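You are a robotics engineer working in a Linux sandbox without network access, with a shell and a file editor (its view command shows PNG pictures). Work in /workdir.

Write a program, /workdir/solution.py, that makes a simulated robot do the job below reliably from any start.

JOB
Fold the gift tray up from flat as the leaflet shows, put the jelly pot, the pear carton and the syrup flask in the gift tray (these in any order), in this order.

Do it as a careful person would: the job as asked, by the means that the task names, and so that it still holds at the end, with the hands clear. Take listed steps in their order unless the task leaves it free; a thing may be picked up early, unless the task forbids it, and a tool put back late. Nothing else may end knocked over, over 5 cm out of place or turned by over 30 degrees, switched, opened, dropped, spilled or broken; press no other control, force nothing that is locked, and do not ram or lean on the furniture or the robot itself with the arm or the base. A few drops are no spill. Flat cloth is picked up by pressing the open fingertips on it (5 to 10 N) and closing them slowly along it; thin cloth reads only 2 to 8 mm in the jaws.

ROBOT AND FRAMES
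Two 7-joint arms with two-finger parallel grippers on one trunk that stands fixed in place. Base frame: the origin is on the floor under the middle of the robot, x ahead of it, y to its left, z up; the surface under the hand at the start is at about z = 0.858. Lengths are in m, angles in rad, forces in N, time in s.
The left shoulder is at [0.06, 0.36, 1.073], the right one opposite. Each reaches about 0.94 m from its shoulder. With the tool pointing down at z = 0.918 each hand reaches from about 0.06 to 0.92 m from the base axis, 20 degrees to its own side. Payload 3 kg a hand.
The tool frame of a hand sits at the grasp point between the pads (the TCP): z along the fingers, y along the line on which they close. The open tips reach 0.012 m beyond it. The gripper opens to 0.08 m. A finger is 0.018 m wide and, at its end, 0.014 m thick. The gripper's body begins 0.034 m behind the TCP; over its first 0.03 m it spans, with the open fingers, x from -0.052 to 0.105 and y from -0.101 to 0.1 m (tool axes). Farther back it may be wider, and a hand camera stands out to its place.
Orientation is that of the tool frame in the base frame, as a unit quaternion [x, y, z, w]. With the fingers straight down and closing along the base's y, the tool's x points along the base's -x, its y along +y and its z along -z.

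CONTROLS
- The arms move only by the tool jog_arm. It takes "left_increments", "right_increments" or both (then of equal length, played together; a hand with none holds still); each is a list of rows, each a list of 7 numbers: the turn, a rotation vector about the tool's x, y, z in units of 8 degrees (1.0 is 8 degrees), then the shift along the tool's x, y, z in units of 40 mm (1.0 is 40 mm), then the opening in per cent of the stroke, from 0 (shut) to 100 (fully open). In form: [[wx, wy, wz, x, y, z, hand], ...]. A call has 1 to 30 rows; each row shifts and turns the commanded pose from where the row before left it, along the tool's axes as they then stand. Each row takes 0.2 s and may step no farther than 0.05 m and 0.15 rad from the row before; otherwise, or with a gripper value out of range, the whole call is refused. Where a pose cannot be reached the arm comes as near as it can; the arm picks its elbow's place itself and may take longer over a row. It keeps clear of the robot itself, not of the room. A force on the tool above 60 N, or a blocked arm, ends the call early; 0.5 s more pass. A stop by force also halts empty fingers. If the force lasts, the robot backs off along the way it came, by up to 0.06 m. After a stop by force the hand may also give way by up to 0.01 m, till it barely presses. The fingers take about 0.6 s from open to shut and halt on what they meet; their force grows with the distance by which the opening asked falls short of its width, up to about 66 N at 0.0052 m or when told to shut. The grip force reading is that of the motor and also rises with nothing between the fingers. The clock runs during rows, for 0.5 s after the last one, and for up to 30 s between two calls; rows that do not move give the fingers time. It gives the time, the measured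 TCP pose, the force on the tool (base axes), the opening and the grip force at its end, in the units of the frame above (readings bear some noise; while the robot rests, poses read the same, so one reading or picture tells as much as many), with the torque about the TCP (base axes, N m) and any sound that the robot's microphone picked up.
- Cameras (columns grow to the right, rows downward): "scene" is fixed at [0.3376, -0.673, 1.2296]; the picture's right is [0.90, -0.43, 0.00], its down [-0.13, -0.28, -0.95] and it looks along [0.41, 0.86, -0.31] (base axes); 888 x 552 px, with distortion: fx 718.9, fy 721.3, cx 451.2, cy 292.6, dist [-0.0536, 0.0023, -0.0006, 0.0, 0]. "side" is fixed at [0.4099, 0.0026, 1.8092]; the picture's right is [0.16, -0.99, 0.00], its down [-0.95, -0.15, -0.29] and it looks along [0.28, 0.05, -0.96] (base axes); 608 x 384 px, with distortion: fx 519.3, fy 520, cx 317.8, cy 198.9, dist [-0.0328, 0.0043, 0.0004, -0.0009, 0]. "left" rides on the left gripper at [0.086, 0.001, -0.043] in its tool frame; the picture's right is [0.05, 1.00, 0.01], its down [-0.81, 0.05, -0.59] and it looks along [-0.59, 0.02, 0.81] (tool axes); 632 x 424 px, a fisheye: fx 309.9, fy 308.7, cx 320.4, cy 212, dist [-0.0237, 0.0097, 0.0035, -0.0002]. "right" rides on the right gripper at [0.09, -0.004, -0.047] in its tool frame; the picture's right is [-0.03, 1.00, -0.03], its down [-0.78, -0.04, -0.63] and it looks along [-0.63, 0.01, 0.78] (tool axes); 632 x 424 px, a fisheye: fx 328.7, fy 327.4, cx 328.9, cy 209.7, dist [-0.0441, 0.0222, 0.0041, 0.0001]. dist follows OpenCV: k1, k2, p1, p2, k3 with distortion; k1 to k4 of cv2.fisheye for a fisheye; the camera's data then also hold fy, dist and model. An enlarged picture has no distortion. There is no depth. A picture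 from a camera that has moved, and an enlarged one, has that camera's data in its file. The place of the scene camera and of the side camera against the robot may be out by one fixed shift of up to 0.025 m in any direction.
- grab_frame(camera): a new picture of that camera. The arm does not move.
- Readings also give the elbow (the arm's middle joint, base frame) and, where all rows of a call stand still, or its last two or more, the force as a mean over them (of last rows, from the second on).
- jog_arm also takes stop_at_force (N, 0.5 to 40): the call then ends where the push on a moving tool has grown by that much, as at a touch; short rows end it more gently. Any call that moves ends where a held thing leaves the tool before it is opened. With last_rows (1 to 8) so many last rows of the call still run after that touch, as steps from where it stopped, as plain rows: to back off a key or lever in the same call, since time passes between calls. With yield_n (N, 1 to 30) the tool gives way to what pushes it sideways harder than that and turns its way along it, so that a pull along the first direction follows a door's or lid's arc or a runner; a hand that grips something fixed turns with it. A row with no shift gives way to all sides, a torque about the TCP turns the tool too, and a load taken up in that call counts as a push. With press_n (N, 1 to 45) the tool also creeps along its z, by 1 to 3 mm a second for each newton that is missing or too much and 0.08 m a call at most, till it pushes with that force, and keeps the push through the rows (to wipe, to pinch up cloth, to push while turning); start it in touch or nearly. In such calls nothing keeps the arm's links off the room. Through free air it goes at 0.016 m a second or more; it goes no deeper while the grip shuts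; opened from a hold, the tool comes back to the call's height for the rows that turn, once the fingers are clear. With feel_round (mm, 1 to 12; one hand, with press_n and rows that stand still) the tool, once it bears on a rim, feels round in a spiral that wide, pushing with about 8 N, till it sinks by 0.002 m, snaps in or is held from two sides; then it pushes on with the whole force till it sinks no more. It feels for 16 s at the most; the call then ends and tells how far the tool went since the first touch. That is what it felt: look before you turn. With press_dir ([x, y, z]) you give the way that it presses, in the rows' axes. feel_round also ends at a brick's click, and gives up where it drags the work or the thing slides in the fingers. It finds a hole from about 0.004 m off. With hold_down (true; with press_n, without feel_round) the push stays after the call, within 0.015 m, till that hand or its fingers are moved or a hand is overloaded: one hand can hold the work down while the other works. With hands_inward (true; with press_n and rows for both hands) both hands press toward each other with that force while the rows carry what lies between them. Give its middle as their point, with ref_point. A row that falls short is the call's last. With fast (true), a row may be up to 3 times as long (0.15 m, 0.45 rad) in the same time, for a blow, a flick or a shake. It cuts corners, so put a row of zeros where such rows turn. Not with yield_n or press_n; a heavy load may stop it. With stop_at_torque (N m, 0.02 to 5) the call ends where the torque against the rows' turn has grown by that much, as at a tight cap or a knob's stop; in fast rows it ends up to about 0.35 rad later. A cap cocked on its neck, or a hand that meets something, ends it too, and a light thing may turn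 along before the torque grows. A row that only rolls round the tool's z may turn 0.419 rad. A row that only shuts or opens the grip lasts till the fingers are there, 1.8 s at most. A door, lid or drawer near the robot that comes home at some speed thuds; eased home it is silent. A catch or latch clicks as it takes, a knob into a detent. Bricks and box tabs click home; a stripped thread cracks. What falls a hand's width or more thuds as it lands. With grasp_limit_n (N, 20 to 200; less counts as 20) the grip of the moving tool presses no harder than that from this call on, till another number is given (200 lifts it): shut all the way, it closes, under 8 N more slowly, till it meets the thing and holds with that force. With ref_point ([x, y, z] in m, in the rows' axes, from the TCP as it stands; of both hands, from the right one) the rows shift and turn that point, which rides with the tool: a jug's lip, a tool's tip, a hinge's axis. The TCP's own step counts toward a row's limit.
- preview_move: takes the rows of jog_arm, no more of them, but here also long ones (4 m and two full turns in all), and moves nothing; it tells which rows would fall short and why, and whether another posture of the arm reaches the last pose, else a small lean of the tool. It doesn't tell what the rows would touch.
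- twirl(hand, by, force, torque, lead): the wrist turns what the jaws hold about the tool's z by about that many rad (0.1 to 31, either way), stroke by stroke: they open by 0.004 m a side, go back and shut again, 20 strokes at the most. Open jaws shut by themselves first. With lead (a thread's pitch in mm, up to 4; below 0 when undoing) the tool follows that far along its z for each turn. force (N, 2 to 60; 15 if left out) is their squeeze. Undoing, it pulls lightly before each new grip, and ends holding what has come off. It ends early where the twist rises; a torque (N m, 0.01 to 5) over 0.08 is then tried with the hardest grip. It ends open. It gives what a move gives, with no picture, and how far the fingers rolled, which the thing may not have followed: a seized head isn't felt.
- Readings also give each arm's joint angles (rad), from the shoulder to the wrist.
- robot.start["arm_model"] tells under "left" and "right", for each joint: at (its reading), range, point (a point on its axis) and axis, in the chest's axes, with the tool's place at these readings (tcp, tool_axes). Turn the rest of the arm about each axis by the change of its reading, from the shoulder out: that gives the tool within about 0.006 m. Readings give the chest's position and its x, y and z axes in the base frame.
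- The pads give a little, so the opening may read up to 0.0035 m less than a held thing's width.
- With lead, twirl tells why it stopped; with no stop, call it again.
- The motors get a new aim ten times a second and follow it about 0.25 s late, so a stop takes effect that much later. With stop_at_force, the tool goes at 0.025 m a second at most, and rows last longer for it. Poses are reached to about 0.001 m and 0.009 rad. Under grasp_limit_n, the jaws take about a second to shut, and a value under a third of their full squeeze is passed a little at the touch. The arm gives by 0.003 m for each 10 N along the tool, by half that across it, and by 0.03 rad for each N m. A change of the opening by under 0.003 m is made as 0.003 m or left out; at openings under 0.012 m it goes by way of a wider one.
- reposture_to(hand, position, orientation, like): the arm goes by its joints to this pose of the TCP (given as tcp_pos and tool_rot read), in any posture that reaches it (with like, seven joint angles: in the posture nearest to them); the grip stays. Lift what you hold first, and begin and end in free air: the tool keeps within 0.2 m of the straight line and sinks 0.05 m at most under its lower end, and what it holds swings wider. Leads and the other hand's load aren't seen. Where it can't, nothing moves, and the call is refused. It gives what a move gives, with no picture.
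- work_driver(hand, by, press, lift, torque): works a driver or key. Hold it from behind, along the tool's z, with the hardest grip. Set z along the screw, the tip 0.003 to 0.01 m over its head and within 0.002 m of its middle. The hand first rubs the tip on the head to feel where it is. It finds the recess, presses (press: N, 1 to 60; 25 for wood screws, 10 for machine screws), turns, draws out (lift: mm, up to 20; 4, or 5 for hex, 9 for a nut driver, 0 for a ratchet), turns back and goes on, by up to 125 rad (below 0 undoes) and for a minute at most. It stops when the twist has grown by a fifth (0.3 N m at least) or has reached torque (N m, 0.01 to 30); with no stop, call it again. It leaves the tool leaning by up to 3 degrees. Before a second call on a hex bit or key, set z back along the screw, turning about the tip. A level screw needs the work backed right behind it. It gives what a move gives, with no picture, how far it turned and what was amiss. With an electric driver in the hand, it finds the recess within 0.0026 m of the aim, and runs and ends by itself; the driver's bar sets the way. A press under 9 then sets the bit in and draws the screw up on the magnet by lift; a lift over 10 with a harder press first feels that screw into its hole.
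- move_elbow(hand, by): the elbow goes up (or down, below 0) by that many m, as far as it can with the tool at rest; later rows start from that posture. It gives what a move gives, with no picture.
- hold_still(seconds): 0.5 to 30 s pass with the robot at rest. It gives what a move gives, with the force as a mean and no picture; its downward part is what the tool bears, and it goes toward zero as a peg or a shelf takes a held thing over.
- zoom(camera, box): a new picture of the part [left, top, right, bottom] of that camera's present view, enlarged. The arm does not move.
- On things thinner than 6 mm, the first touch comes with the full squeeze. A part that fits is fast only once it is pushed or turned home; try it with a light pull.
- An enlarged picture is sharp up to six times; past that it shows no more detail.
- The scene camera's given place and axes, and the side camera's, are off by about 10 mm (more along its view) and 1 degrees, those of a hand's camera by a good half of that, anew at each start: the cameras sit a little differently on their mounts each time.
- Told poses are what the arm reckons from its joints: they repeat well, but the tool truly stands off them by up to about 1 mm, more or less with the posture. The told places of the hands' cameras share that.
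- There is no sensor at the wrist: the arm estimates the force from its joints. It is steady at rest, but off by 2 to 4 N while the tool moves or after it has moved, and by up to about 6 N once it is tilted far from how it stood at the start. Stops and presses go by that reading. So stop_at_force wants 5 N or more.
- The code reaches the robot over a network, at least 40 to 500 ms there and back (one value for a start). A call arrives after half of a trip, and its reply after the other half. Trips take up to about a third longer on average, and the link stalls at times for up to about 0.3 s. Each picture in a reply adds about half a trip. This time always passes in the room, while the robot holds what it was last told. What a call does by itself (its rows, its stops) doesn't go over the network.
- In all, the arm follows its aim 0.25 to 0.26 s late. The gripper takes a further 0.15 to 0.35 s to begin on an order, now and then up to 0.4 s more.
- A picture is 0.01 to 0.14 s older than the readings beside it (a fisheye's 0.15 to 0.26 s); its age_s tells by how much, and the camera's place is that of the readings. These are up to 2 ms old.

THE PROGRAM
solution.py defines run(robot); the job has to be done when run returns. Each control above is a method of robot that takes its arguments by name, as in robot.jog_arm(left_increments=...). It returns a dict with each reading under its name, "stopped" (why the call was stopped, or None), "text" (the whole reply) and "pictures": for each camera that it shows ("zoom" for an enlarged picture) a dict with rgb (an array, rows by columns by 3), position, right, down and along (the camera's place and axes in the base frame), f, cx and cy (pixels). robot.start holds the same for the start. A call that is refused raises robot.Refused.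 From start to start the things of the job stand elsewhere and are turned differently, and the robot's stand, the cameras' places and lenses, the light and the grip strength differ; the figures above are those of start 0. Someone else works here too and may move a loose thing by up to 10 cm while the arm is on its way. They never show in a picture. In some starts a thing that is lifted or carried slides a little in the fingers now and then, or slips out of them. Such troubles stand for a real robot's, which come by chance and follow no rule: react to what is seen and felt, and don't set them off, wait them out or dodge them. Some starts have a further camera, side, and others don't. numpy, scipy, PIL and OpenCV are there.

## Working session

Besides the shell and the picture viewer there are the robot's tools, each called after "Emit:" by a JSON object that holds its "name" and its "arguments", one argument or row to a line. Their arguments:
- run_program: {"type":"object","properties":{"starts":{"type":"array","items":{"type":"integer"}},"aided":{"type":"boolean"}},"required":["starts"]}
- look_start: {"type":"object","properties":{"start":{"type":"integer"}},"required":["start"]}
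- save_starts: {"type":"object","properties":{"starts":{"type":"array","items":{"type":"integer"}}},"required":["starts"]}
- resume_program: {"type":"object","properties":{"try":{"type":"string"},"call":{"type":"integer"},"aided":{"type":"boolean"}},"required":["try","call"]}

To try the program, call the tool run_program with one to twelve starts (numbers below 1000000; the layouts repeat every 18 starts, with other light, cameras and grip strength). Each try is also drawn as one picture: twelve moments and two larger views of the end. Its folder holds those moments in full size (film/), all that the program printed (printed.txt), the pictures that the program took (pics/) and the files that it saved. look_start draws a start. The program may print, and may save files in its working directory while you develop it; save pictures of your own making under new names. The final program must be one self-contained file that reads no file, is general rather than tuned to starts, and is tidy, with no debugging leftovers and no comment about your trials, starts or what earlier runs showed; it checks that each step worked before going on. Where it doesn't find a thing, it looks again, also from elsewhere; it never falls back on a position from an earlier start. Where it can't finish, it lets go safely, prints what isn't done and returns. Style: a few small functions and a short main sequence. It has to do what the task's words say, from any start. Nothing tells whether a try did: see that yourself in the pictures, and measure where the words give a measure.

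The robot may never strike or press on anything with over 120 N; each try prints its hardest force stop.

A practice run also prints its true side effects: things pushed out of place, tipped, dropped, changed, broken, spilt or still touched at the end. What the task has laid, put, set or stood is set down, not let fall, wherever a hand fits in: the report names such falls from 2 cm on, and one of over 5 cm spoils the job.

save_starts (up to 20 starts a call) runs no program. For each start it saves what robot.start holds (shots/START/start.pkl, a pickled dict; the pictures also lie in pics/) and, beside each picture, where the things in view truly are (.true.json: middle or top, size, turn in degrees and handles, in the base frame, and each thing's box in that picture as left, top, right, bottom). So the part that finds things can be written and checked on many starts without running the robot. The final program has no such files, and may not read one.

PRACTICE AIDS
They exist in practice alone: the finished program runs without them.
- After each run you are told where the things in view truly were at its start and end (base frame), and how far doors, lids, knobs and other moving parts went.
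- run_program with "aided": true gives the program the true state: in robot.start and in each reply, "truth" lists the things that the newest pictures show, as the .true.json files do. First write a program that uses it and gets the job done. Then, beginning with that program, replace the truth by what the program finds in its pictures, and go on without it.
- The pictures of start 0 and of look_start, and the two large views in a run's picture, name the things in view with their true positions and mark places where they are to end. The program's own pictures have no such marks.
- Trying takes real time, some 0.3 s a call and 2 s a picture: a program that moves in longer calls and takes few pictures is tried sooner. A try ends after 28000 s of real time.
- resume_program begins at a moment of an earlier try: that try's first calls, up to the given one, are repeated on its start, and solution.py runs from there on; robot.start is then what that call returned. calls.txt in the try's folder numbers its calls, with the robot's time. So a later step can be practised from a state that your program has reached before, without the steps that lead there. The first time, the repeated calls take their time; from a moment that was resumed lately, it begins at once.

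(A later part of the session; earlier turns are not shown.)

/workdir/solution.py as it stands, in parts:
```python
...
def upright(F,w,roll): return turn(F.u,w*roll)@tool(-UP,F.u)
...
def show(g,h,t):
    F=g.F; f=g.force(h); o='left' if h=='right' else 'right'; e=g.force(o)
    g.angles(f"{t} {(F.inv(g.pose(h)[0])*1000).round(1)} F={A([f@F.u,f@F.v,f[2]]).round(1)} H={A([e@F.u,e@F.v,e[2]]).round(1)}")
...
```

View /workdir/v/a.png

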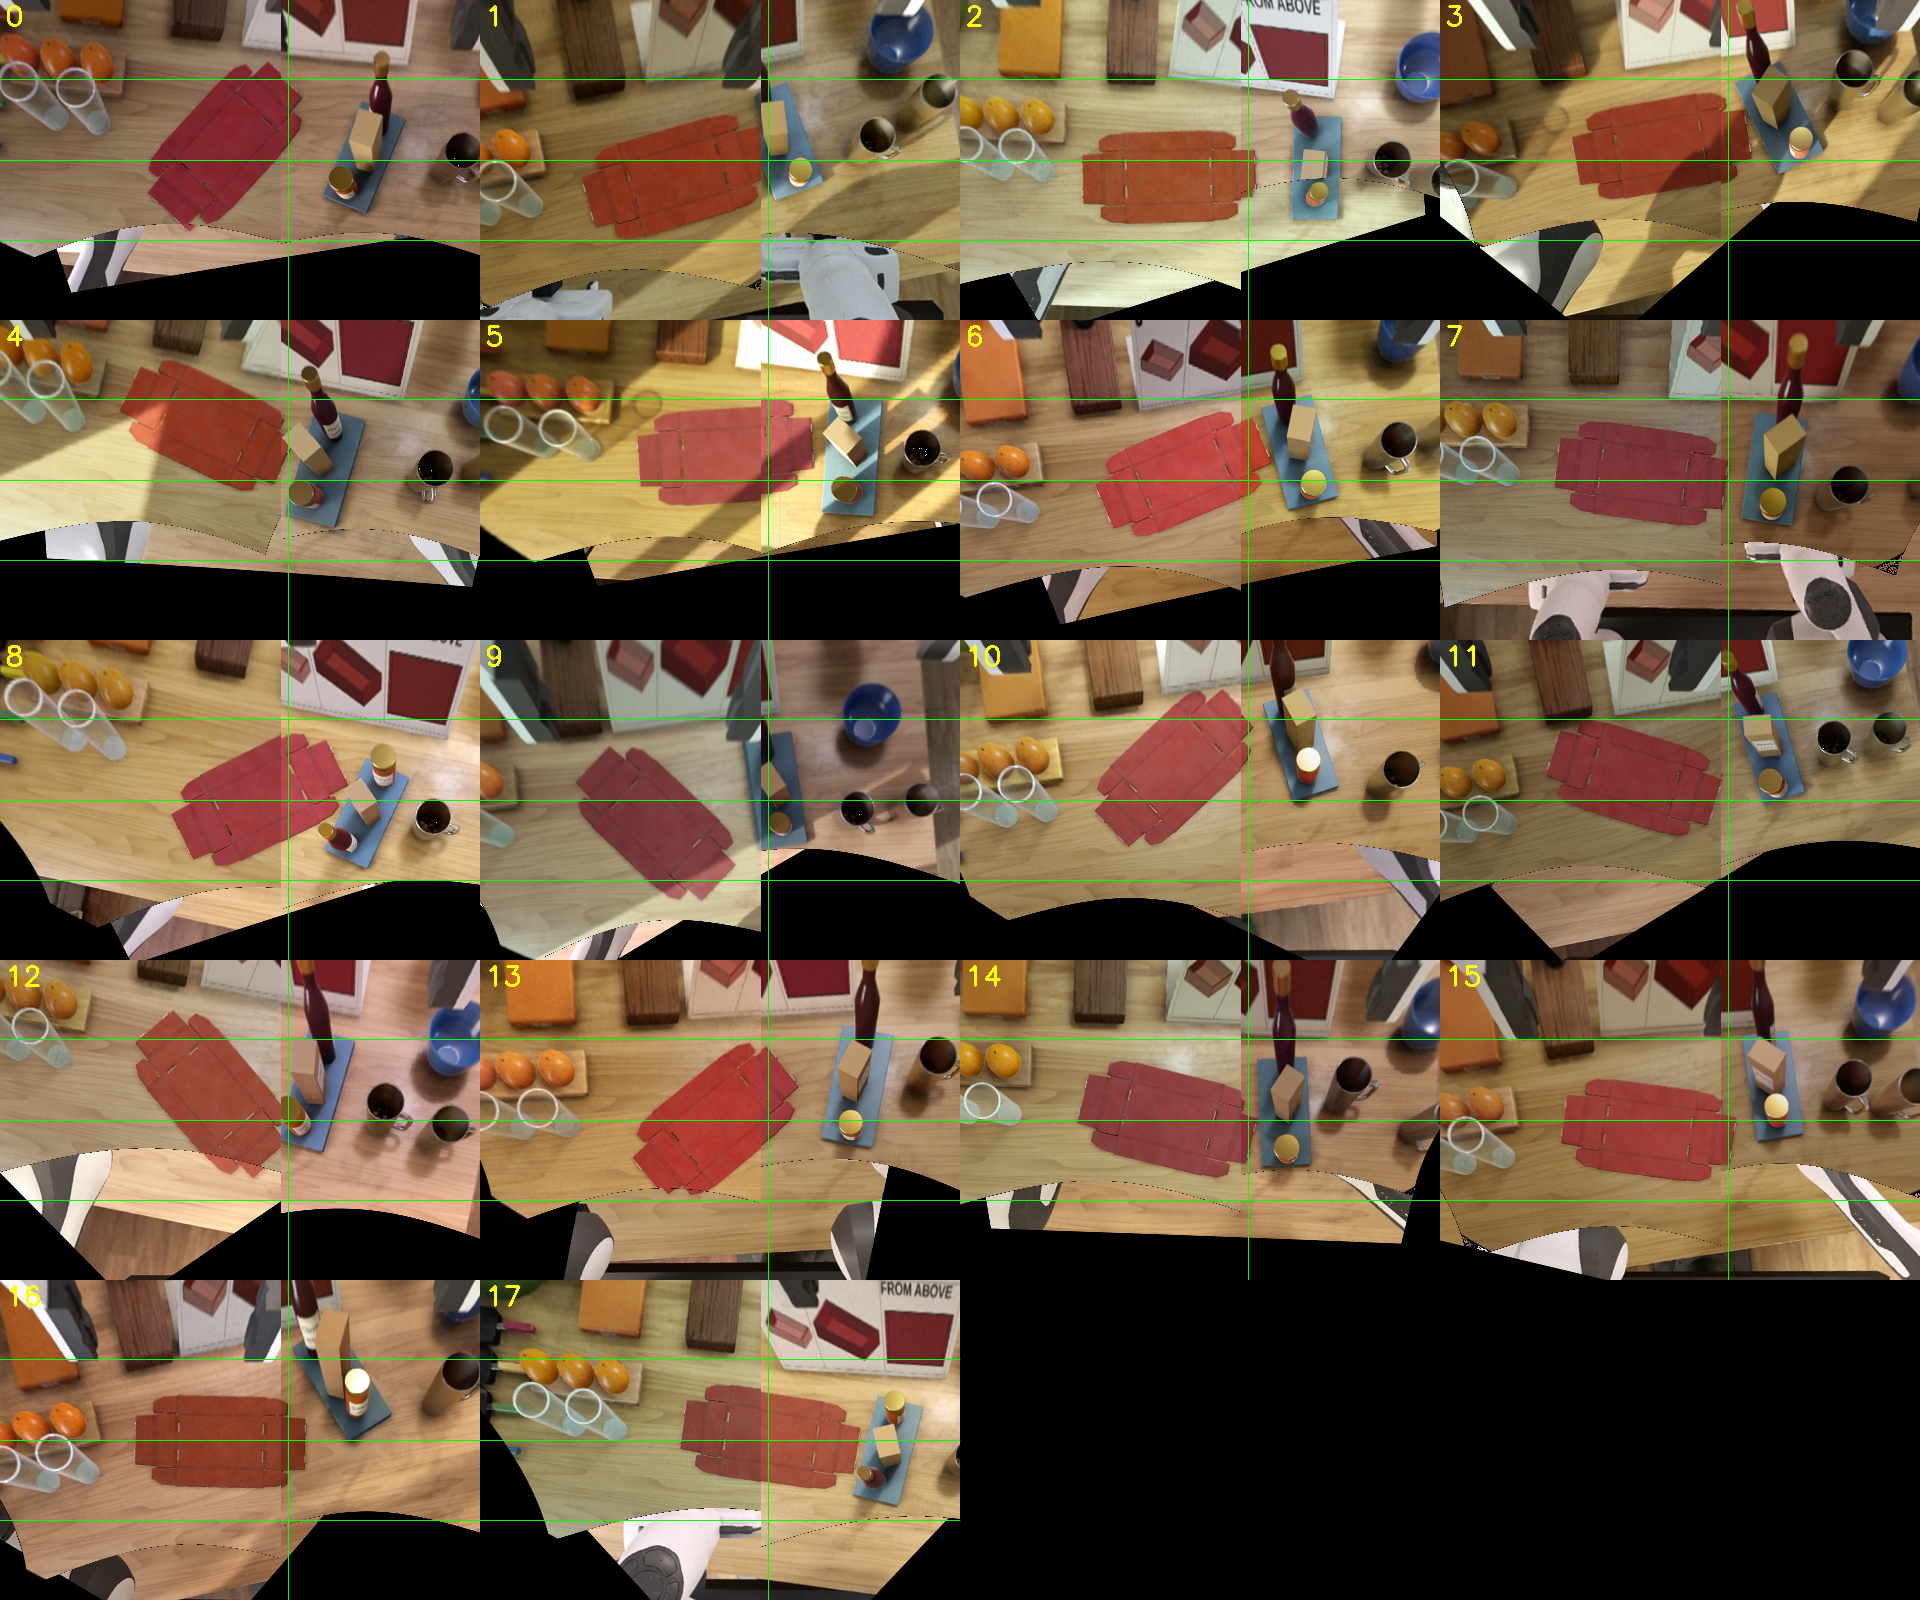

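```bash
mkdir -p /workdir/src && cd /workdir && cat > src/a_base.py <<'E'
"""Fold the gift tray up from its flat blank, then stand the pot, the carton and the flask in it.

Lengths are in mm and angles in degrees. The tray's own axes are u (along it, to the robot's
left), v (across it, away from the robot) and z (up from the table). An end is named by the
sign s of its u, a long wall by the sign w of its v.
"""
from collections import namedtuple
from dataclasses import dataclass, field, replace

import cv2
import numpy as np
from scipy import ndimage, optimize
from scipy.spatial.transform import Rotation

UP = np.array([0., 0., 1.])
HAND = {1: "left", -1: "right"}
TIP, FINGER, STROKE = 12, 14, 80            # fingertip beyond the TCP, its thickness, full opening
CARD, WALL = 3, 48.5                        # thickness of the card, height of a long wall
HALF_U, HALF_V, EAR_U = 113.2, 66.5, 110    # creases of the end walls, long walls and ears

Pose = namedtuple("Pose", "p R gap")


class Trouble(Exception):
    """A step did not go as planned."""


# ---------------------------------------------------------------- geometry

def unit(v):
    return np.asarray(v, float) / np.linalg.norm(v)


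def cos_sin(angle):
    return np.cos(np.radians(angle)), np.sin(np.radians(angle))


def turn(axis, angle):
    return Rotation.from_rotvec(unit(axis) * np.radians(angle)).as_matrix()


def tool(z, x):
    """Tool axes with the fingers along z and the camera on the side of x."""
    z = unit(z)
    x = unit(x - z * (z @ x))
    return np.column_stack([x, np.cross(z, x), z])


def fingertip(point, R, side, gap, back=0):
    """The pose that puts a tip edge of the finger on that side on point: its pad's, or its back's."""
    x = -9 * np.sign(R[2, 0]) if abs(R[2, 0]) > .05 else 0
    return Pose(point - R @ [x, np.sign(R[:, 1] @ side) * (gap / 2 + back), TIP], R, gap)


@dataclass
class Tray:
    """Where the tray lies, and how far each of its creases is folded."""
    x: float
    y: float
    yaw: float
    z: float
    folds: dict = field(default_factory=dict)

    @property
    def u(self):
        return np.array([*cos_sin(self.yaw + 90), 0])

    @property
    def v(self):
        return np.array([*cos_sin(self.yaw), 0])

    def at(self, u, v, z):
        return np.array([self.x, self.y, self.z + z]) + u * self.u + v * self.v

    def local(self, points):
        return (points - self.at(0, 0, 0)) @ np.column_stack([self.u, self.v, UP])

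    def angle(self, *crease):
        return self.folds.get(crease, 0.)

    def folded(self, folds):
        return replace(self, folds={**self.folds, **folds})


# ---------------------------------------------------------------- moving the arms

class Rig:
    """Moves the hands through absolute poses, and keeps the newest readings."""

    def __init__(self, robot):
        self.robot, self.reply, self.clicked = robot, robot.start, False
        self.sent = {hand: self.pose(hand) for hand in HAND.values()}
        self.aim = dict(self.sent)

    def pose(self, hand):
        return Pose(1000 * np.array(self.reply[hand + "_tcp_pos"]),
                    Rotation.from_quat(self.reply[hand + "_tool_rot"]).as_matrix(),
                    float(np.clip(1000 * self.reply[hand + "_finger_gap"], 0, STROKE)))

    def force(self, hand):
        return np.array(self.reply[hand + "_ft_force"])

    def settle(self, *hands):
        """In free air: count further rows from where the hands are, which takes out their error."""
        for hand in hands:
            self.sent[hand] = self.pose(hand)._replace(gap=self.sent[hand].gap)

    def steps(self, paths, step):
        """Cut the paths into rows, as (number of the waypoint, pose of each hand)."""
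        here = {hand: self.sent[hand] for hand in paths}
        for k in range(max(map(len, paths.values()))):
            there = {hand: path[min(k, len(path) - 1)] for hand, path in paths.items()}
            shift = {hand: there[hand].p - here[hand].p for hand in paths}
            spin = {hand: Rotation.from_matrix(here[hand].R.T @ there[hand].R).as_rotvec() for hand in paths}
            n = 1 + int(max(max(np.linalg.norm(shift[h]) / step, np.linalg.norm(spin[h]) / .14) for h in paths))
            for t in np.arange(1, n + 1) / n:
                yield k, {h: Pose(here[h].p + t * shift[h], here[h].R @ Rotation.from_rotvec(t * spin[h]).as_matrix(),
                                  there[h].gap) for h in paths}
            here = there

    def send(self, steps, options):
        rows = {hand + "_increments": [] for hand in steps[0][1]}
        sent = dict(self.sent)
        for _, poses in steps:
            for hand, pose in poses.items():
                p, R, _ = sent[hand]
                spin = Rotation.from_matrix(R.T @ pose.R).as_rotvec(degrees=True)
                rows[hand + "_increments"].append(np.r_[spin / 8, (pose.p - p) @ R / 40, 100 * pose.gap / STROKE].tolist())
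                sent[hand] = pose
        self.reply = self.robot.jog_arm(**rows, **options)
        self.sent = sent
        self.clicked |= "click" in self.reply["text"]

    def go(self, paths, step=40, carrying=False, **options):
        """Run each hand through its list of poses. Returns whether a wanted touch ended the move."""
        paths = {**{hand: [aim] for hand, aim in self.aim.items() if np.abs(aim.p - self.sent[hand].p).max() > 2}, **paths}
        self.aim.update({hand: path[-1] for hand, path in paths.items()})
        todo = list(self.steps(paths, step))
        for _ in range(len(todo) // 30 + 6):
            now, todo = todo[:30], todo[30:]
            self.send(now, options)
            why = self.reply["stopped"]
            if why:
                self.settle(*HAND.values())
            if why and "left the tool" in why and not carrying:
                row = int(why.split("row ")[1].split()[0]) if "row " in why else len(now)
                reached = now[min(row, len(now)) - 1][0]
                paths = {**{hand: [aim] for hand, aim in self.aim.items()},
                         **{hand: path[min(reached, len(path) - 1):] for hand, path in paths.items()}}
                todo = list(self.steps(paths, step))
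            elif why or "out of reach" in self.reply["text"]:
                self.aim = dict(self.sent)
                if why and "stop_at_force" in options and "left the tool" not in why:
                    return True
                raise Trouble(why or "a pose is out of reach")
            if not todo:
                return False
        raise Trouble("a move was stopped again and again")

    def rise(self, height):
        """Lift both hands straight up to that height at least, slowly at first."""
        low = {hand: aim._replace(p=np.r_[self.pose(hand).p[:2], max(aim.p[2], self.pose(hand).p[2])])
               for hand, aim in self.aim.items() if aim.p[2] < height - 5}
        if low:
            self.go({hand: [a._replace(p=a.p + UP * min(z, height - a.p[2])) for z in (0, 6, 14, 30, 1000)]
                     for hand, a in low.items()})

    def hover(self, poses, height, margin=20):
        """Bring the hands over their poses at that height, then down to a margin above them."""
        self.go({hand: [a._replace(p=np.r_[a.p[:2], height]), a._replace(p=a.p + UP * margin)] for hand, a in poses.items()})
        self.settle(*poses)
E
cat > src/d_fold.py <<'E'


# ---------------------------------------------------------------- folding

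def across(tray, s, roll=0):
    """Fingers down and closing across the tray, camera toward the end s."""
    return turn(tray.u, roll) @ tool(-UP, s * tray.u)


def slanted(tray, roll=0):
    """The right hand leaning away from the left one, so that both fit over the tray's middle."""
    return turn(tray.u, roll) @ tool(tray.u - UP, tray.u)


def along(tray, roll=0, tilt=0):
    """Fingers down and closing along the tray, camera toward the robot."""
    return turn(tray.u, tilt) @ turn(tray.v, roll) @ tool(-UP, -tray.v)


def steady(tray, s):
    """One finger on the floor near the end s, the near wall between the jaws."""
    return fingertip(tray.at(s * 70, -30, CARD), across(tray, s, 12), tray.v, STROKE, FINGER)


def take_places(rig, tray, worker, start, hold, press):
    """The worker goes to its start while the other hand presses the card onto the table."""
    holder = "left" if worker == "right" else "right"
    rig.hover({holder: hold, worker: start}, tray.z + 150)
    rig.go({holder: [hold._replace(p=hold.p - UP * press)], worker: [start]}, step=4)


def crease_wall(rig, tray, w, attempt):
    """A flat wall offers no hold: pin it down and tilt the rest of the blank up by its far edge."""
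    edge = np.array([2 * HALF_V, 0]) + WALL * np.array(cos_sin(max(tray.angle("wall", -w), 0)))
    radius, slope = np.hypot(*edge), np.degrees(np.arctan2(edge[1], edge[0]))
    under, bite = min(.7 * edge[1], 6), 5 + 1.5 * attempt

    def pad(angle, depth, z):
        c, s = cos_sin(angle + slope)
        point = tray.at(5, w * (HALF_V - radius * c + depth), radius * s - under + z)
        return fingertip(point, across(tray, 1, -3 * w), -w * tray.v, STROKE)

    hold = fingertip(tray.at(-5, w * 99, CARD), slanted(tray, -5 * w), -w * tray.v, 50 if w > 0 else STROKE, FINGER)
    take_places(rig, tray, "left", pad(0, -8, 1.2), hold, 19)
    rig.go({"left": [pad(0, -1, .8), pad(0, 1, -1), pad(0, bite, -1), pad(0, bite, 0)]}, step=3)
    rig.go({"left": [pad(a, bite + .15 * min(a, 20), 1.2) for a in np.linspace(4.2, 42, 10)]}, step=8)
    rig.go({"left": [pad(a, 5, 1.2) for a in (35, 30, 25, 20)] + [pad(20, -20, 0)]}, step=12)


def fold_wall(rig, tray, w, attempt):
    """Push a long wall up and far over, so that it springs back to about upright."""
    worker = HAND[-w]
    R = slanted(tray) if w > 0 else across(tray, 1)

    def back(out, z):
        gap = np.clip(2 * (45 - out), 0, STROKE if w > 0 else 30)
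        return fingertip(tray.at(-w * 30, w * (HALF_V + out), z), R, -w * tray.v, gap, FINGER)

    def arc(angle):
        c, s = cos_sin(angle)
        if angle <= 90:
            return back(WALL * c + 1.5 * s - 4, max(2, WALL * s - 8))
        return back(42 * c - 2.5 * s, 1.5 + 40 * s - 1.5 * c)

    hold = fingertip(tray.at(w * 30, -w * 30, CARD), across(tray, 1, 12) if w > 0 else slanted(tray, -4),
                     w * tray.v, STROKE, FINGER)
    take_places(rig, tray, worker, back(60, 2), hold, 16)
    rig.go({worker: [arc(a) for a in (15, 22, *range(30, 171, 10))]}, step=6)
    for angle in (177, 183, 188, 192):
        if rig.force(worker)[2] < 24:
            rig.go({worker: [arc(angle)]}, step=4)
    rig.go({worker: [arc(a) for a in range(155, 64, -15)]}, step=12)


def fold_ears(rig, tray, s, attempt):
    """Sweep the ears at one end inward, well past square."""
    worker = HAND[s]

    def tips(w, angle, z):
        c, n = cos_sin(angle)
        off = 1.5 + 9 * abs(n) + FINGER * abs(c)
        return Pose(tray.at(s * (EAR_U + 40 * c + off * n), w * (HALF_V + 2 - 40 * n + off * c), z + TIP), across(tray, s), 0)

    take_places(rig, tray, worker, tips(1, -65, 65), steady(tray, -s), 12)
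    for w in (1, -1):
        rig.go({worker: [tips(w, -65, 65), tips(w, -65, 30)]}, step=20)
        rig.go({worker: [tips(w, a, 30) for a in np.linspace(-50, 150, 14)]}, step=12)
        rig.go({worker: [tips(w, a, 30) for a in (120, 95, 70, 55)] + [tips(w, 55, 65)]}, step=20)


def raise_end(rig, tray, s, attempt):
    """Curl the flap's edge up with a pad, take it again from below and swing the end wall up."""
    worker = HAND[s]

    def pad(*points, bite=0):
        return [fingertip(tray.at(s * (u - bite), 0, z), along(tray, -3 * s), s * tray.u, np.interp(u, (100, 175), (34, 56)))
                for u, z in points]

    bite = .5 + 1.5 * attempt
    take_places(rig, tray, worker, *pad((223, 1.2)), steady(tray, -s), 14)
    rig.go({worker: pad((216, .8), (214, -1)) + pad((211, -1), (211, 0), bite=bite)}, step=3)
    rig.go({worker: pad((210, 7), (208.5, 14), (206, 20.5), (202, 27), (195, 35), (188, 39), bite=bite)}, step=10)
    rig.go({worker: pad((203, 31), (218, 18), (219, 6), (209, 7), (196, 22), (180, 33), (170, 41), (159, 52),
                        (146, 61), (130, 67), (113, 69), (102, 68))}, step=8)
    rig.go({worker: [a._replace(gap=34) for a in pad((130, 70), (160, 72), (185, 74), (190, 110))]}, step=15)


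def lock_end(rig, tray, s, attempt):
    """Roll the inner wall over the ears, pinch it upright and press its tabs into their slots."""
    worker = HAND[s]

    def back(u, z, gap):
        return fingertip(tray.at(s * u, 0, z), along(tray), -s * tray.u, gap, FINGER)

    def jaws(inner, outer, z, tilt=4):
        return Pose(tray.at(s * (inner + outer) / 2, 0, z + TIP), along(tray, 0, tilt), outer - inner)

    def pinch(z, gap=6):
        return jaws(EAR_U - gap / 2, EAR_U + gap / 2, z)

    take_places(rig, tray, worker, back(188, 64, 0), steady(tray, -s), 14)
    rig.go({worker: [back(160, 64, 0), back(135, 72, 20), back(113, 74, 40), back(95, 70, 50), back(80, 62, 44),
                     jaws(78, 130, 56, 0)]}, step=7)
    # The outer pad keeps off the wall until the step in the finger has passed the wall's top.
    rig.go({worker: [jaws(78, 128, 40, 0), *[jaws(82, 128, 28, 0)] * 2, *[jaws(86, 119, 25)] * 2,
                     *[jaws(93, 118, 22)] * 2, *[pinch(20)] * 5]}, step=4)
    rig.clicked = False
    for z in (6, -2, -6, -9, -12, -14, -16, -18, -20):
        if not rig.clicked and rig.force(worker)[2] < 48:
            rig.go({worker: [pinch(z)]}, step=2)
    z = tray.local(rig.pose(worker).p)[2] - TIP - 1
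    rig.go({worker: [pinch(z)] + [pinch(z, STROKE)] * 5}, step=4)
E
cat > dev/t1.py <<'E'

import pickle
np.set_printoptions(precision=1,suppress=True,linewidth=200)
class Spy:
    """passes calls on, keeps the truth"""
    def __init__(s,robot): s.r=robot; s.T={}; s.start=robot.start; s.Refused=robot.Refused; s.note(robot.start); s.n=0; s.log=[]
    def note(s,r):
        for t in r.get('truth') or []: s.T[t['name']]=t
    def __getattr__(s,n):
        def f(**k):
            r=getattr(s.r,n)(**k); s.note(r); s.n+=1
            x=' | '.join(l for l in r['text'].split('\n') if not l.startswith(('left_','right_','chest','time','stops so far')) and 'joints allow' not in l)
            if n=='jog_arm' and x: print('  !',s.n,x[:230])
            return r
        return f
    def tray(s,z=None):
        T=s.T; t=T['gift tray']; P=lambda n:1000*np.array(T['gift tray '+n]['pivot'])
        a=np.radians(t['yaw']); u=np.array([np.cos(a),np.sin(a),0]); c=[1000*np.array(t['centre'])]
        try:
            u=u+2*unit(P('right outer wall')-P('left outer wall')); c+=[P(n) for n in ('back wall','front wall','left outer wall','right outer wall')]
        except KeyError: pass
        f=1 if u[1]>0 else -1; u=u*f; c=np.mean(c,0); folds={}
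        for n,t2 in T.items():
            if 'now' in t2 and n.startswith('gift tray'):
                e=f if 'right' in n else -f; w=f if 'front' in n else -f
                k=('ear',e,w) if 'ear' in n else ('outer',e) if 'outer' in n else ('top',e) if 'top' in n else ('inner',e) if 'inner' in n else ('wall',w)
                folds[k]=t2['now']
        return Tray(c[0],c[1],np.degrees(np.arctan2(-u[0],u[1])),c[2]-1.5 if z is None else z,folds)
def brief(t):
    a=lambda *k:'%.0f'%t.angle(*k)
    return f"({t.x:.1f} {t.y:.1f} {t.yaw:.1f} z{t.z:.1f}) w {a('wall',1)},{a('wall',-1)}"+''.join(f" {'LR'[s<0]} e{a('ear',s,1)},{a('ear',s,-1)} {a('outer',s)}/{a('top',s)}/{a('inner',s)}" for s in (1,-1))
E
cat > dev/t2.py <<'E'
GOAL={0:(490,220,0),1:(490,280,15),2:(490,200,0),3:(490,200,5),4:(490,280,5),5:(490,130,0),6:(490,200,8),7:(490,240,0),8:(490,190,0),9:(500,320,10),10:(490,180,5),11:(490,230,8),12:(490,280,0),13:(490,150,0),14:(490,250,0),15:(490,220,8),16:(490,150,5),17:(490,70,0)}
def run(robot):
    spy=Spy(robot); rig=Rig(spy); log=[]; go=rig.go
    def go2(paths,*a,**k):
        r=go(paths,*a,**k); t=spy.tray()
        print('    ',spy.n,*[f"{h[0]}{t.local(rig.pose(h).p)} F{rig.force(h)@np.c_[t.u,t.v,UP]} g{rig.pose(h).gap:.0f}" for h in HAND.values()],brief(t)); return r
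    rig.go=go2
    def look(tag,slant=False,Rs=None,z=170):
        t=spy.tray(); rig.rise(t.z+150)
        Rs=Rs or {1:across(t,1),-1:slanted(t) if slant else across(t,-1)}
        rig.go({HAND[s]:[rig.aim[HAND[s]]._replace(p=t.at(s*140,0,z)),Pose(t.at(s*140,0,z),Rs[s],80)] for s in HAND})
        rig.settle('left','right')
        rs={h:spy.grab_frame(camera=h) for h in HAND.values()}; t=spy.tray(Z[0])
        log.append(dict(tag=tag,tray=vars(t),pics={h:rs[h]['pictures'][h] for h in rs},pose={h:tuple(rig.pose(h)) for h in rs},T=dict(spy.T)))
        print('LOOK',tag,spy.n,brief(t)); return t
    Z=[None]
    try:
        t=spy.tray()
        C={0:(638,159),1:(554,249),2:(557,203),3:(634,166),4:(735,206),5:(670,102),6:(619,161),7:(604,211),8:(597,71),9:(541,284),10:(682,187),11:(665,236),12:(663,200),13:(593,121),14:(599,205),15:(578,204),16:(594,168),17:(612,-2)}
        k=min(C,key=lambda k:np.hypot(C[k][0]-t.x,C[k][1]-t.y)); G=np.array(GOAL[k],float); print('layout',k)
        for i in range(2):
            if i and abs(np.array([t.x,t.y,t.yaw])-G).max()<6: break
            P=lambda t,s,z:Pose(t.at(s*125,-30,CARD+TIP+3+z),across(t,s,-12),0)
            rig.hover({HAND[s]:P(t,s,0) for s in HAND},t.z+220)
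            rig.go({HAND[s]:[P(t,s,-6)] for s in HAND},step=4)
            a=np.array([t.x,t.y,t.yaw]); rig.go({HAND[s]:[P(Tray(*(a+(G-a)*f),t.z),s,-6) for f in np.linspace(0,1,7)[1:]] for s in HAND},step=12)
            print('touch',[round(rig.pose(h).p[2]-abs(rig.pose(h).R[2])@[9,14,12]-3-t.z,1) for h in HAND.values()])
            t=look('flat')
        look('flat',Rs={1:along(t),-1:along(t)},z=230)
        t=look('flat',True)
        for w in (1,-1):
            for n in range(3):
                crease_wall(rig,t,w,n); t=look('crease',True)
                if t.angle('wall',w)>7: break
        for w in (-1,1): fold_wall(rig,t,w,0); t=look('fold',True)
        look('walls',Rs={1:across(t,1),-1:along(t)},z=230); t=look('walls')
        for s in (1,-1): fold_ears(rig,t,s,0); t=look('ears')
        for s in (1,-1):
            for n in range(3):
                raise_end(rig,t,s,n); t=look('raise')
                if t.angle('outer',s)>15: break
            for n in range(2):
                lock_end(rig,t,s,n); t=look('lock')
                if rig.clicked: break
    except Trouble as e: print('TROUBLE',e,*[rig.reply[h+'_joint angles'] for h in HAND.values()])
    finally:
        pickle.dump(log,open('log.pkl','wb')); print(' '*3000+'.')
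E
cat src/a_base.py src/d_fold.py dev/t1.py dev/t2.py > solution.py && python3 -c "import solution"
cat > show.sh <<'E'
#!/bin/bash
# show.sh N [pattern]: key lines of the last N runs
for d in $(ls -d runs/* | tail -${1:-1}); do echo "== $d"; grep -v '^ *\.\?$' $d/printed.txt | grep -E "${2:-^[^ ]|^  !}" | sed 's/ *$//; s/  */ /g; s/\[ /[/g; s/ [LR] e-\?0,-\?0 -\?0\/-\?0\/-\?0//g' | cut -c1-${3:-230}; done
E
chmod +x show.sh
```

```text
(no output)
```

Emit:
{"name": "run_program", "arguments": {
  "starts": [2,9,16],
  "aided": true
}}

```text
start 2: the program ran to its end; ended at 311 s after 140 calls; force stops 0; side effects: none; picture: runs/056_start2/film.png
truly, at the start (base frame, m): gift tray middle [0.557, 0.203, 0.857], turned 92.0 degrees; jelly pot middle [0.495, -0.166, 0.898], turned 3.0 degrees; gift tray inside top [0.553, 0.203, 0.858], turned 92.0 degrees; pear carton middle [0.581, -0.178, 0.91], turned -6.0 degrees; syrup flask middle [0.669, -0.157, 0.932], turned 120.0 degrees; hazelnut cup middle [0.581, -0.334, 0.893], turned -138.0 degrees; gift tray right board middle [0.575, -0.169, 0.861], turned -91.0 degrees; muesli bowl middle [0.787, -0.409, 0.883], turned 51.0 degrees; oat cup middle [0.555, -0.445, 0.893], turned -84.0 degrees; gift tray right back ear middle [0.464, 0.339, 0.857], turned to 0.0 degrees (shut 90.0, open 0.0); gift tray back wall middle [0.467, 0.2, 0.857], turned to 0.0 degrees (shut 90.0, open 0.0); gift tray leaflet middle [0.876, -0.017, 0.988], turned -98.0 degrees; gift tray right outer wall middle [0.553, 0.34, 0.857], turned to 0.0 degrees (shut 90.0, open 0.0); gift tray left inner wall middle [0.563, 0.011, 0.857], turned to 0.0 degrees (shut 90.0, open 0.0); gift tray right wall top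 middle [0.552, 0.368, 0.857], turned to 0.0 degrees (shut 90.0, open 0.0); gift tray right inner wall middle [0.551, 0.395, 0.857], turned to 0.0 degrees (shut 90.0, open 0.0)
truly, at the end (base frame, m): gift tray middle [0.509, 0.202, 0.857], turned 90.0 degrees; jelly pot middle [0.495, -0.166, 0.898], turned 3.0 degrees; gift tray inside top [0.505, 0.202, 0.858], turned 90.0 degrees; pear carton middle [0.581, -0.178, 0.91], turned -6.0 degrees; syrup flask middle [0.669, -0.157, 0.932], turned 120.0 degrees; gift tray left wall top middle [0.509, 0.092, 0.905], turned to 79.8 degrees (shut 90.0, open 0.0); gift tray right wall top middle [0.51, 0.312, 0.905], turned to 83.2 degrees (shut 90.0, open 0.0); gift tray left outer wall middle [0.509, 0.089, 0.881], turned to 89.5 degrees (shut 90.0, open 0.0); gift tray left inner wall middle [0.509, 0.096, 0.882], turned to 99.2 degrees (shut 90.0, open 0.0); gift tray right outer wall middle [0.51, 0.316, 0.881], turned to 89.4 degrees (shut 90.0, open 0.0); gift tray right inner wall middle [0.51, 0.308, 0.882], turned to 95.9 degrees (shut 90.0, open 0.0); gift tray left front ear middle [0.546, 0.092, 0.88], turned to 89.6 degrees (shut 90.0, open 0.0); gift tray left back ear middle [0.471, 0.092, 0.88], turned to 89.6 degrees (shut 90.0, open 0.0); gift tray right back ear middle [0.473, 0.312, 0.88], turned to 89.6 degrees (shut 90.0, open 0.0); gift tray right front ear middle [0.548, 0.312, 0.88], turned to 89.6 degrees (shut 90.0, open 0.0); gift tray front wall middle [0.576, 0.202, 0.881], turned to 89.3 degrees (shut 90.0, open 0.0)
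truly, parts that move: gift tray right back ear turns from 90 (shut) to 0 (open) degrees: 0 at the start, -78.9 to 151.3 on the way, 89.6 at the end; gift tray back wall turns from 90 (shut) to 0 (open) degrees: 0 at the start, -0.1 to 161.2 on the way, 89.3 at the end; gift tray right outer wall turns from 90 (shut) to 0 (open) degrees: 0 at the start, 0 to 90.7 on the way, 89.4 at the end; gift tray left inner wall turns from 90 (shut) to 0 (open) degrees: 0 at the start, 0 to 125.3 on the way, 99.2 at the end; gift tray right wall top turns from 90 (shut) to 0 (open) degrees: 0 at the start, 0 to 84.2 on the way, 83.2 at the end; gift tray right inner wall turns from 90 (shut) to 0 (open) degrees: 0 at the start, 0 to 123 on the way, 95.9 at the end; gift tray left outer wall turns from 90 (shut) to 0 (open) degrees: 0 at the start, 0 to 90.6 on the way, 89.5 at the end; gift tray left wall top turns from 90 (shut) to 0 (open) degrees: 0 at the start, 0 to 81.2 on the way, 79.8 at the end
                                                                                                                                                                                                                                                                                                                                                                                                                                                                                                                                                                                                                                                                                                                                                                                                                                                                                                                                                                                                                                                                                                                                                                                                                                                                                                                                                                                                                                                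                                                                                                                                                                                                                                                                                                                                                                                                                                                                                                                                                                                                                                                                                                                                                                                                                                                                                                                                                                                                                                                                                                                                                  .

start 9: the program ran to its end; ended at 155 s after 70 calls; force stops 0; side effects: none; picture: runs/056_start9/film.png
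truly, at the start (base frame, m): gift tray middle [0.541, 0.284, 0.863], turned -134.0 degrees; jelly pot middle [0.532, -0.036, 0.903], turned -59.0 degrees; gift tray inside top [0.544, 0.281, 0.865], turned -134.0 degrees; pear carton middle [0.611, -0.022, 0.915], turned 34.0 degrees; syrup flask middle [0.713, 0.005, 0.942], turned 120.0 degrees; gift tray front wall middle [0.475, 0.346, 0.863], turned to 0.0 degrees (shut 90.0, open 0.0); gift tray right front ear middle [0.38, 0.245, 0.863], turned to 0.0 degrees (shut 90.0, open 0.0); gift tray right outer wall middle [0.446, 0.184, 0.863], turned to 0.0 degrees (shut 90.0, open 0.0); gift tray right wall top middle [0.427, 0.165, 0.863], turned to 0.0 degrees (shut 90.0, open 0.0); gift tray right inner wall middle [0.408, 0.145, 0.863], turned to 0.0 degrees (shut 90.0, open 0.0); gift tray back wall middle [0.606, 0.221, 0.863], turned to 0.0 degrees (shut 90.0, open 0.0); gift tray right back ear middle [0.509, 0.121, 0.863], turned to 0.0 degrees (shut 90.0, open 0.0); gift tray left front ear middle [0.573, 0.446, 0.863], turned to 0.0 degrees (shut 90.0, open 0.0); hazelnut cup middle [0.548, -0.21, 0.899], turned -136.0 degrees; gift tray left outer wall middle [0.636, 0.383, 0.863], turned to 0.0 degrees (shut 90.0, open 0.0); gift tray left wall top middle [0.655, 0.403, 0.863], turned to 0.0 degrees (shut 90.0, open 0.0)
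truly, at the end (base frame, m): gift tray middle [0.52, 0.321, 0.863], turned -88.0 degrees; jelly pot middle [0.532, -0.036, 0.903], turned -59.0 degrees; gift tray inside top [0.524, 0.321, 0.865], turned -88.0 degrees; pear carton middle [0.611, -0.022, 0.915], turned 34.0 degrees; syrup flask middle [0.713, 0.005, 0.942], turned 120.0 degrees; gift tray right back ear middle [0.61, 0.189, 0.884], turned to -33.7 degrees (shut 90.0, open 0.0); gift tray left front ear middle [0.471, 0.437, 0.892], turned to 74.3 degrees (shut 90.0, open 0.0); gift tray front wall middle [0.447, 0.318, 0.887], turned to 76.6 degrees (shut 90.0, open 0.0); gift tray back wall middle [0.589, 0.323, 0.887], turned to 82.1 degrees (shut 90.0, open 0.0); gift tray left back ear middle [0.557, 0.438, 0.89], turned to 78.1 degrees (shut 90.0, open 0.0); gift tray right outer wall middle [0.524, 0.183, 0.863], turned to 0.0 degrees (shut 90.0, open 0.0); gift tray left outer wall middle [0.515, 0.458, 0.863], turned to 0.0 degrees (shut 90.0, open 0.0); gift tray right wall top middle [0.525, 0.156, 0.863], turned to 0.1 degrees (shut 90.0, open 0.0); gift tray right inner wall middle [0.526, 0.129, 0.863], turned to 0.0 degrees (shut 90.0, open 0.0); gift tray left wall top middle [0.514, 0.485, 0.863], turned to 0.1 degrees (shut 90.0, open 0.0); gift tray left inner wall middle [0.513, 0.512, 0.863], turned to -0.0 degrees (shut 90.0, open 0.0)
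truly, parts that move: gift tray front wall turns from 90 (shut) to 0 (open) degrees: 0 at the start, -0.1 to 149.2 on the way, 76.6 at the end; gift tray right front ear turns from 90 (shut) to 0 (open) degrees: 0 at the start, -33.7 to 0.3 on the way, -19.8 at the end; gift tray right outer wall turns from 90 (shut) to 0 (open) degrees: 0 at the start, 0 to 0.2 on the way, 0 at the end; gift tray right wall top turns from 90 (shut) to 0 (open) degrees: 0 at the start, 0 to 0.1 on the way, 0.1 at the end; gift tray right inner wall turns from 90 (shut) to 0 (open) degrees: 0 at the start, 0 to 0 on the way, 0 at the end; gift tray back wall turns from 90 (shut) to 0 (open) degrees: 0 at the start, -0.1 to 158.9 on the way, 82.1 at the end; gift tray right back ear turns from 90 (shut) to 0 (open) degrees: 0 at the start, -66.9 to 0.1 on the way, -33.7 at the end; gift tray left front ear turns from 90 (shut) to 0 (open) degrees: 0 at the start, -33.7 to 145.5 on the way, 74.3 at the end
                                                                                                                                                                                                                                                                                                                                                                                                                                                                                                                                                                                                                                                                                                                                                                                                                                                                                                                                                                                                                                                                                                                                                                                                                                                                                                                                                                                                                                                    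                                                                                                                                                                                                                                                                                                                                                                                                                                                                                                                                                                                                                                                                                                                                                                                                                                                                                                                                                                                                                                                                                                                                              .

start 16: the program ran to its end; ended at 348 s after 147 calls; force stops 0; side effects: none; picture: runs/056_start16/film.png
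truly, at the start (base frame, m): gift tray middle [0.594, 0.168, 0.865], turned -91.0 degrees; jelly pot middle [0.663, -0.171, 0.909], turned -73.0 degrees; gift tray inside top [0.598, 0.168, 0.867], turned -91.0 degrees; pear carton middle [0.72, -0.132, 0.922], turned 164.0 degrees; syrup flask middle [0.8, -0.08, 0.944], turned -76.0 degrees; gift tray left front ear middle [0.507, 0.309, 0.865], turned to 0.0 degrees (shut 90.0, open 0.0); gift tray front wall middle [0.503, 0.17, 0.865], turned to 0.0 degrees (shut 90.0, open 0.0); gift tray left outer wall middle [0.596, 0.305, 0.865], turned to 0.0 degrees (shut 90.0, open 0.0); gift tray right inner wall middle [0.591, -0.024, 0.865], turned to 0.0 degrees (shut 90.0, open 0.0); gift tray left wall top middle [0.597, 0.333, 0.865], turned to 0.0 degrees (shut 90.0, open 0.0); gift tray left inner wall middle [0.597, 0.36, 0.865], turned to 0.0 degrees (shut 90.0, open 0.0); gift tray right wall top middle [0.591, 0.003, 0.865], turned to 0.0 degrees (shut 90.0, open 0.0); gift tray right board middle [0.732, -0.138, 0.87], turned -58.0 degrees; gift tray right front ear middle [0.502, 0.03, 0.865], turned to 0.0 degrees (shut 90.0, open 0.0); gift tray right outer wall middle [0.592, 0.031, 0.865], turned to 0.0 degrees (shut 90.0, open 0.0); juice glass middle [0.514, 0.501, 0.906], turned 103.0 degrees
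truly, at the end (base frame, m): gift tray middle [0.521, 0.151, 0.865], turned -87.0 degrees; jelly pot middle [0.663, -0.171, 0.909], turned -73.0 degrees; gift tray inside top [0.525, 0.151, 0.867], turned -87.0 degrees; pear carton middle [0.72, -0.132, 0.922], turned 164.0 degrees; syrup flask middle [0.8, -0.08, 0.944], turned -76.0 degrees; gift tray right wall top middle [0.527, 0.041, 0.914], turned to 79.6 degrees (shut 90.0, open 0.0); gift tray left wall top middle [0.515, 0.261, 0.914], turned to 81.5 degrees (shut 90.0, open 0.0); gift tray right outer wall middle [0.527, 0.038, 0.889], turned to 89.5 degrees (shut 90.0, open 0.0); gift tray right inner wall middle [0.527, 0.045, 0.891], turned to 99.4 degrees (shut 90.0, open 0.0); gift tray left outer wall middle [0.514, 0.264, 0.889], turned to 89.5 degrees (shut 90.0, open 0.0); gift tray left inner wall middle [0.515, 0.257, 0.891], turned to 97.6 degrees (shut 90.0, open 0.0); gift tray right back ear middle [0.565, 0.043, 0.888], turned to 89.6 degrees (shut 90.0, open 0.0); gift tray right front ear middle [0.49, 0.039, 0.888], turned to 89.6 degrees (shut 90.0, open 0.0); gift tray left front ear middle [0.477, 0.259, 0.888], turned to 89.6 degrees (shut 90.0, open 0.0); gift tray left back ear middle [0.552, 0.263, 0.888], turned to 89.6 degrees (shut 90.0, open 0.0); gift tray back wall middle [0.588, 0.155, 0.889], turned to 89.3 degrees (shut 90.0, open 0.0)
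truly, parts that move: gift tray left front ear turns from 90 (shut) to 0 (open) degrees: 0 at the start, -78.7 to 151.6 on the way, 89.6 at the end; gift tray front wall turns from 90 (shut) to 0 (open) degrees: 0 at the start, -0.1 to 161 on the way, 89.3 at the end; gift tray left outer wall turns from 90 (shut) to 0 (open) degrees: 0 at the start, 0 to 90.6 on the way, 89.5 at the end; gift tray right inner wall turns from 90 (shut) to 0 (open) degrees: 0 at the start, 0 to 103.6 on the way, 99.4 at the end; gift tray left wall top turns from 90 (shut) to 0 (open) degrees: 0 at the start, 0 to 82.8 on the way, 81.5 at the end; gift tray left inner wall turns from 90 (shut) to 0 (open) degrees: 0 at the start, 0 to 120.4 on the way, 97.6 at the end; gift tray right wall top turns from 90 (shut) to 0 (open) degrees: 0 at the start, 0 to 79.7 on the way, 79.6 at the end; gift tray right front ear turns from 90 (shut) to 0 (open) degrees: 0 at the start, -78.7 to 154.7 on the way, 89.6 at the end
                                                                                                                                                                                                                                                                                                                                                                                                                                                                                                                                                                                                                                                                                                                                                                                                                                                                                                                                                                                                                                                                                                                                                                                                                                                                                                                                                                                                                                           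                                                                                                                                                                                                                                                                                                                                                                                                                                                                                                                                                                                                                                                                                                                                                                                                                                                                                                                                                                                                                                                                                                                                                       .
```

```bash
cd /workdir && ./show.sh 3
```

```text
== runs/056_start16
layout 16
touch [np.float64(-1.0), np.float64(-1.2)]
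LOOK flat 7 (494.0 150.2 4.7 z863.5) w 0,0
LOOK flat 10 (494.0 150.2 4.7 z863.5) w 0,0
LOOK flat 13 (494.0 150.2 4.7 z863.5) w 0,0
LOOK crease 22 (495.4 150.0 4.9 z863.5) w 8,1
LOOK crease 31 (493.0 150.6 5.7 z863.5) w 13,13 L e0,0 1/0/0 R e0,0 1/0/0
LOOK fold 42 (497.6 150.0 3.2 z863.5) w 13,89 L e0,-39 0/0/0 R e0,-39 0/0/0
LOOK fold 54 (499.2 149.2 1.7 z863.5) w 91,89 L e-40,-39 0/0/0 R e-38,-39 0/0/-0
LOOK walls 57 (499.2 149.2 1.7 z863.5) w 91,89 L e-40,-39 0/0/0 R e-38,-39 0/0/-0
LOOK walls 60 (499.2 149.2 1.7 z863.5) w 91,89 L e-40,-39 0/0/0 R e-38,-39 0/0/-0
LOOK ears 72 (500.6 150.8 1.8 z863.5) w 85,83 L e77,77 0/0/0 R e-38,-39 0/0/-0
LOOK ears 84 (504.8 149.4 2.0 z863.5) w 86,82 L e77,77 0/0/0 R e76,79 0/0/-0
LOOK raise 94 (507.2 149.0 2.4 z863.5) w 86,89 L e77,60 0/3/35 R e76,79 0/0/-0
LOOK raise 104 (508.8 150.0 2.4 z863.5) w 84,82 L e77,77 31/4/38 R e76,79 0/0/-0
 ! 112 heard: click, click
LOOK lock 117 (511.2 152.6 2.7 z863.5) w 88,88 L e90,90 89/82/98 R e76,79 0/0/-0
LOOK raise 127 (515.0 152.2 3.0 z863.5) w 88,88 L e90,90 89/82/98 R e76,79 0/1/5
LOOK raise 137 (517.6 151.8 2.9 z863.5) w 88,88 L e90,90 89/82/98 R e85,84 43/9/16
 ! 142 heard: click, click
LOOK lock 147 (520.6 151.0 3.2 z863.5) w 89,89 L e90,90 90/82/98 R e90,90 90/80/99
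== runs/056_start2
layout 2
touch [np.float64(-1.5), np.float64(-1.1)]
LOOK flat 7 (497.0 201.0 0.2 z855.5) w 0,0
touch [np.float64(-1.5), np.float64(-1.4)]
LOOK flat 14 (493.0 200.0 -0.0 z855.5) w 0,0
LOOK flat 17 (493.0 200.0 -0.0 z855.5) w 0,0
LOOK flat 20 (493.0 200.0 -0.0 z855.5) w 0,0
LOOK crease 29 (495.6 200.4 0.2 z855.5) w 14,1
LOOK crease 38 (494.4 201.4 1.2 z855.5) w 18,13 R e0,1 1/0/0
LOOK fold 49 (500.2 201.0 -0.0 z855.5) w 18,88 L e0,-39 0/0/0 R e0,-39 0/0/0
LOOK fold 61 (501.6 200.0 -0.2 z855.5) w 91,88 L e-39,-39 0/0/0 R e-36,-39 0/0/-0
LOOK walls 64 (501.6 200.0 -0.2 z855.5) w 91,88 L e-39,-39 0/0/0 R e-36,-39 0/0/-0
LOOK walls 67 (501.6 200.0 -0.2 z855.5) w 91,88 L e-39,-39 0/0/0 R e-36,-39 0/0/-0
LOOK ears 79 (503.2 200.4 -0.3 z855.5) w 84,82 L e76,77 0/0/0 R e-36,-39 0/0/-0
LOOK ears 91 (504.8 200.0 -0.3 z855.5) w 85,82 L e76,77 0/0/0 R e78,76 0/0/-0
LOOK raise 101 (505.2 200.2 -0.3 z855.5) w 82,81 L e76,77 31/8/34 R e78,76 0/0/-0
 ! 111 heard: click, click
LOOK lock 116 (506.2 201.2 -0.0 z855.5) w 88,88 L e90,90 89/83/96 R e78,76 0/0/-0
LOOK raise 126 (508.2 202.0 -0.0 z855.5) w 88,88 L e90,90 89/83/96 R e81,81 30/10/30
 ! 135 heard: click, click
LOOK lock 140 (509.4 202.0 -0.2 z855.5) w 89,89 L e90,90 89/83/96 R e90,90 90/80/99
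== runs/056_start9
layout 9
touch [np.float64(-0.6), np.float64(-0.7)]
LOOK flat 7 (505.4 319.2 4.2 z861.5) w 0,0
LOOK flat 10 (505.4 319.2 4.2 z861.5) w 0,0
LOOK flat 13 (505.4 319.2 4.2 z861.5) w 0,0
LOOK crease 22 (509.6 319.8 3.9 z861.5) w 14,1
LOOK crease 31 (508.4 319.6 3.2 z861.5) w 17,13
LOOK fold 40 (517.4 319.8 2.2 z861.5) w 17,78 L e0,-20 0/0/0 R e0,-20 0/0/0
LOOK fold 51 (518.2 319.4 2.0 z861.5) w 88,78 L e-36,-20 0/0/0 R e-34,-20 0/0/0
LOOK walls 54 (518.2 319.4 2.0 z861.5) w 88,78 L e-36,-20 0/0/0 R e-34,-20 0/0/0
LOOK walls 57 (518.2 319.4 2.0 z861.5) w 88,78 L e-36,-20 0/0/0 R e-34,-20 0/0/0
LOOK ears 69 (519.6 320.6 1.8 z861.5) w 82,77 L e78,74 0/0/-0 R e-34,-20 0/0/0
 ! 70 right hand out of reach, approached as far as the arm can: row 3 (row 3: the arm is stretched; short by 0.02 m and 0.0 rad)
TROUBLE a pose is out of reach [0.159, -0.328, -0.223, 2.545, -0.089, 1.124, -1.539] [0.731, 1.114, 0.225, 0.468, -0.204, 1.567, -0.766]
```

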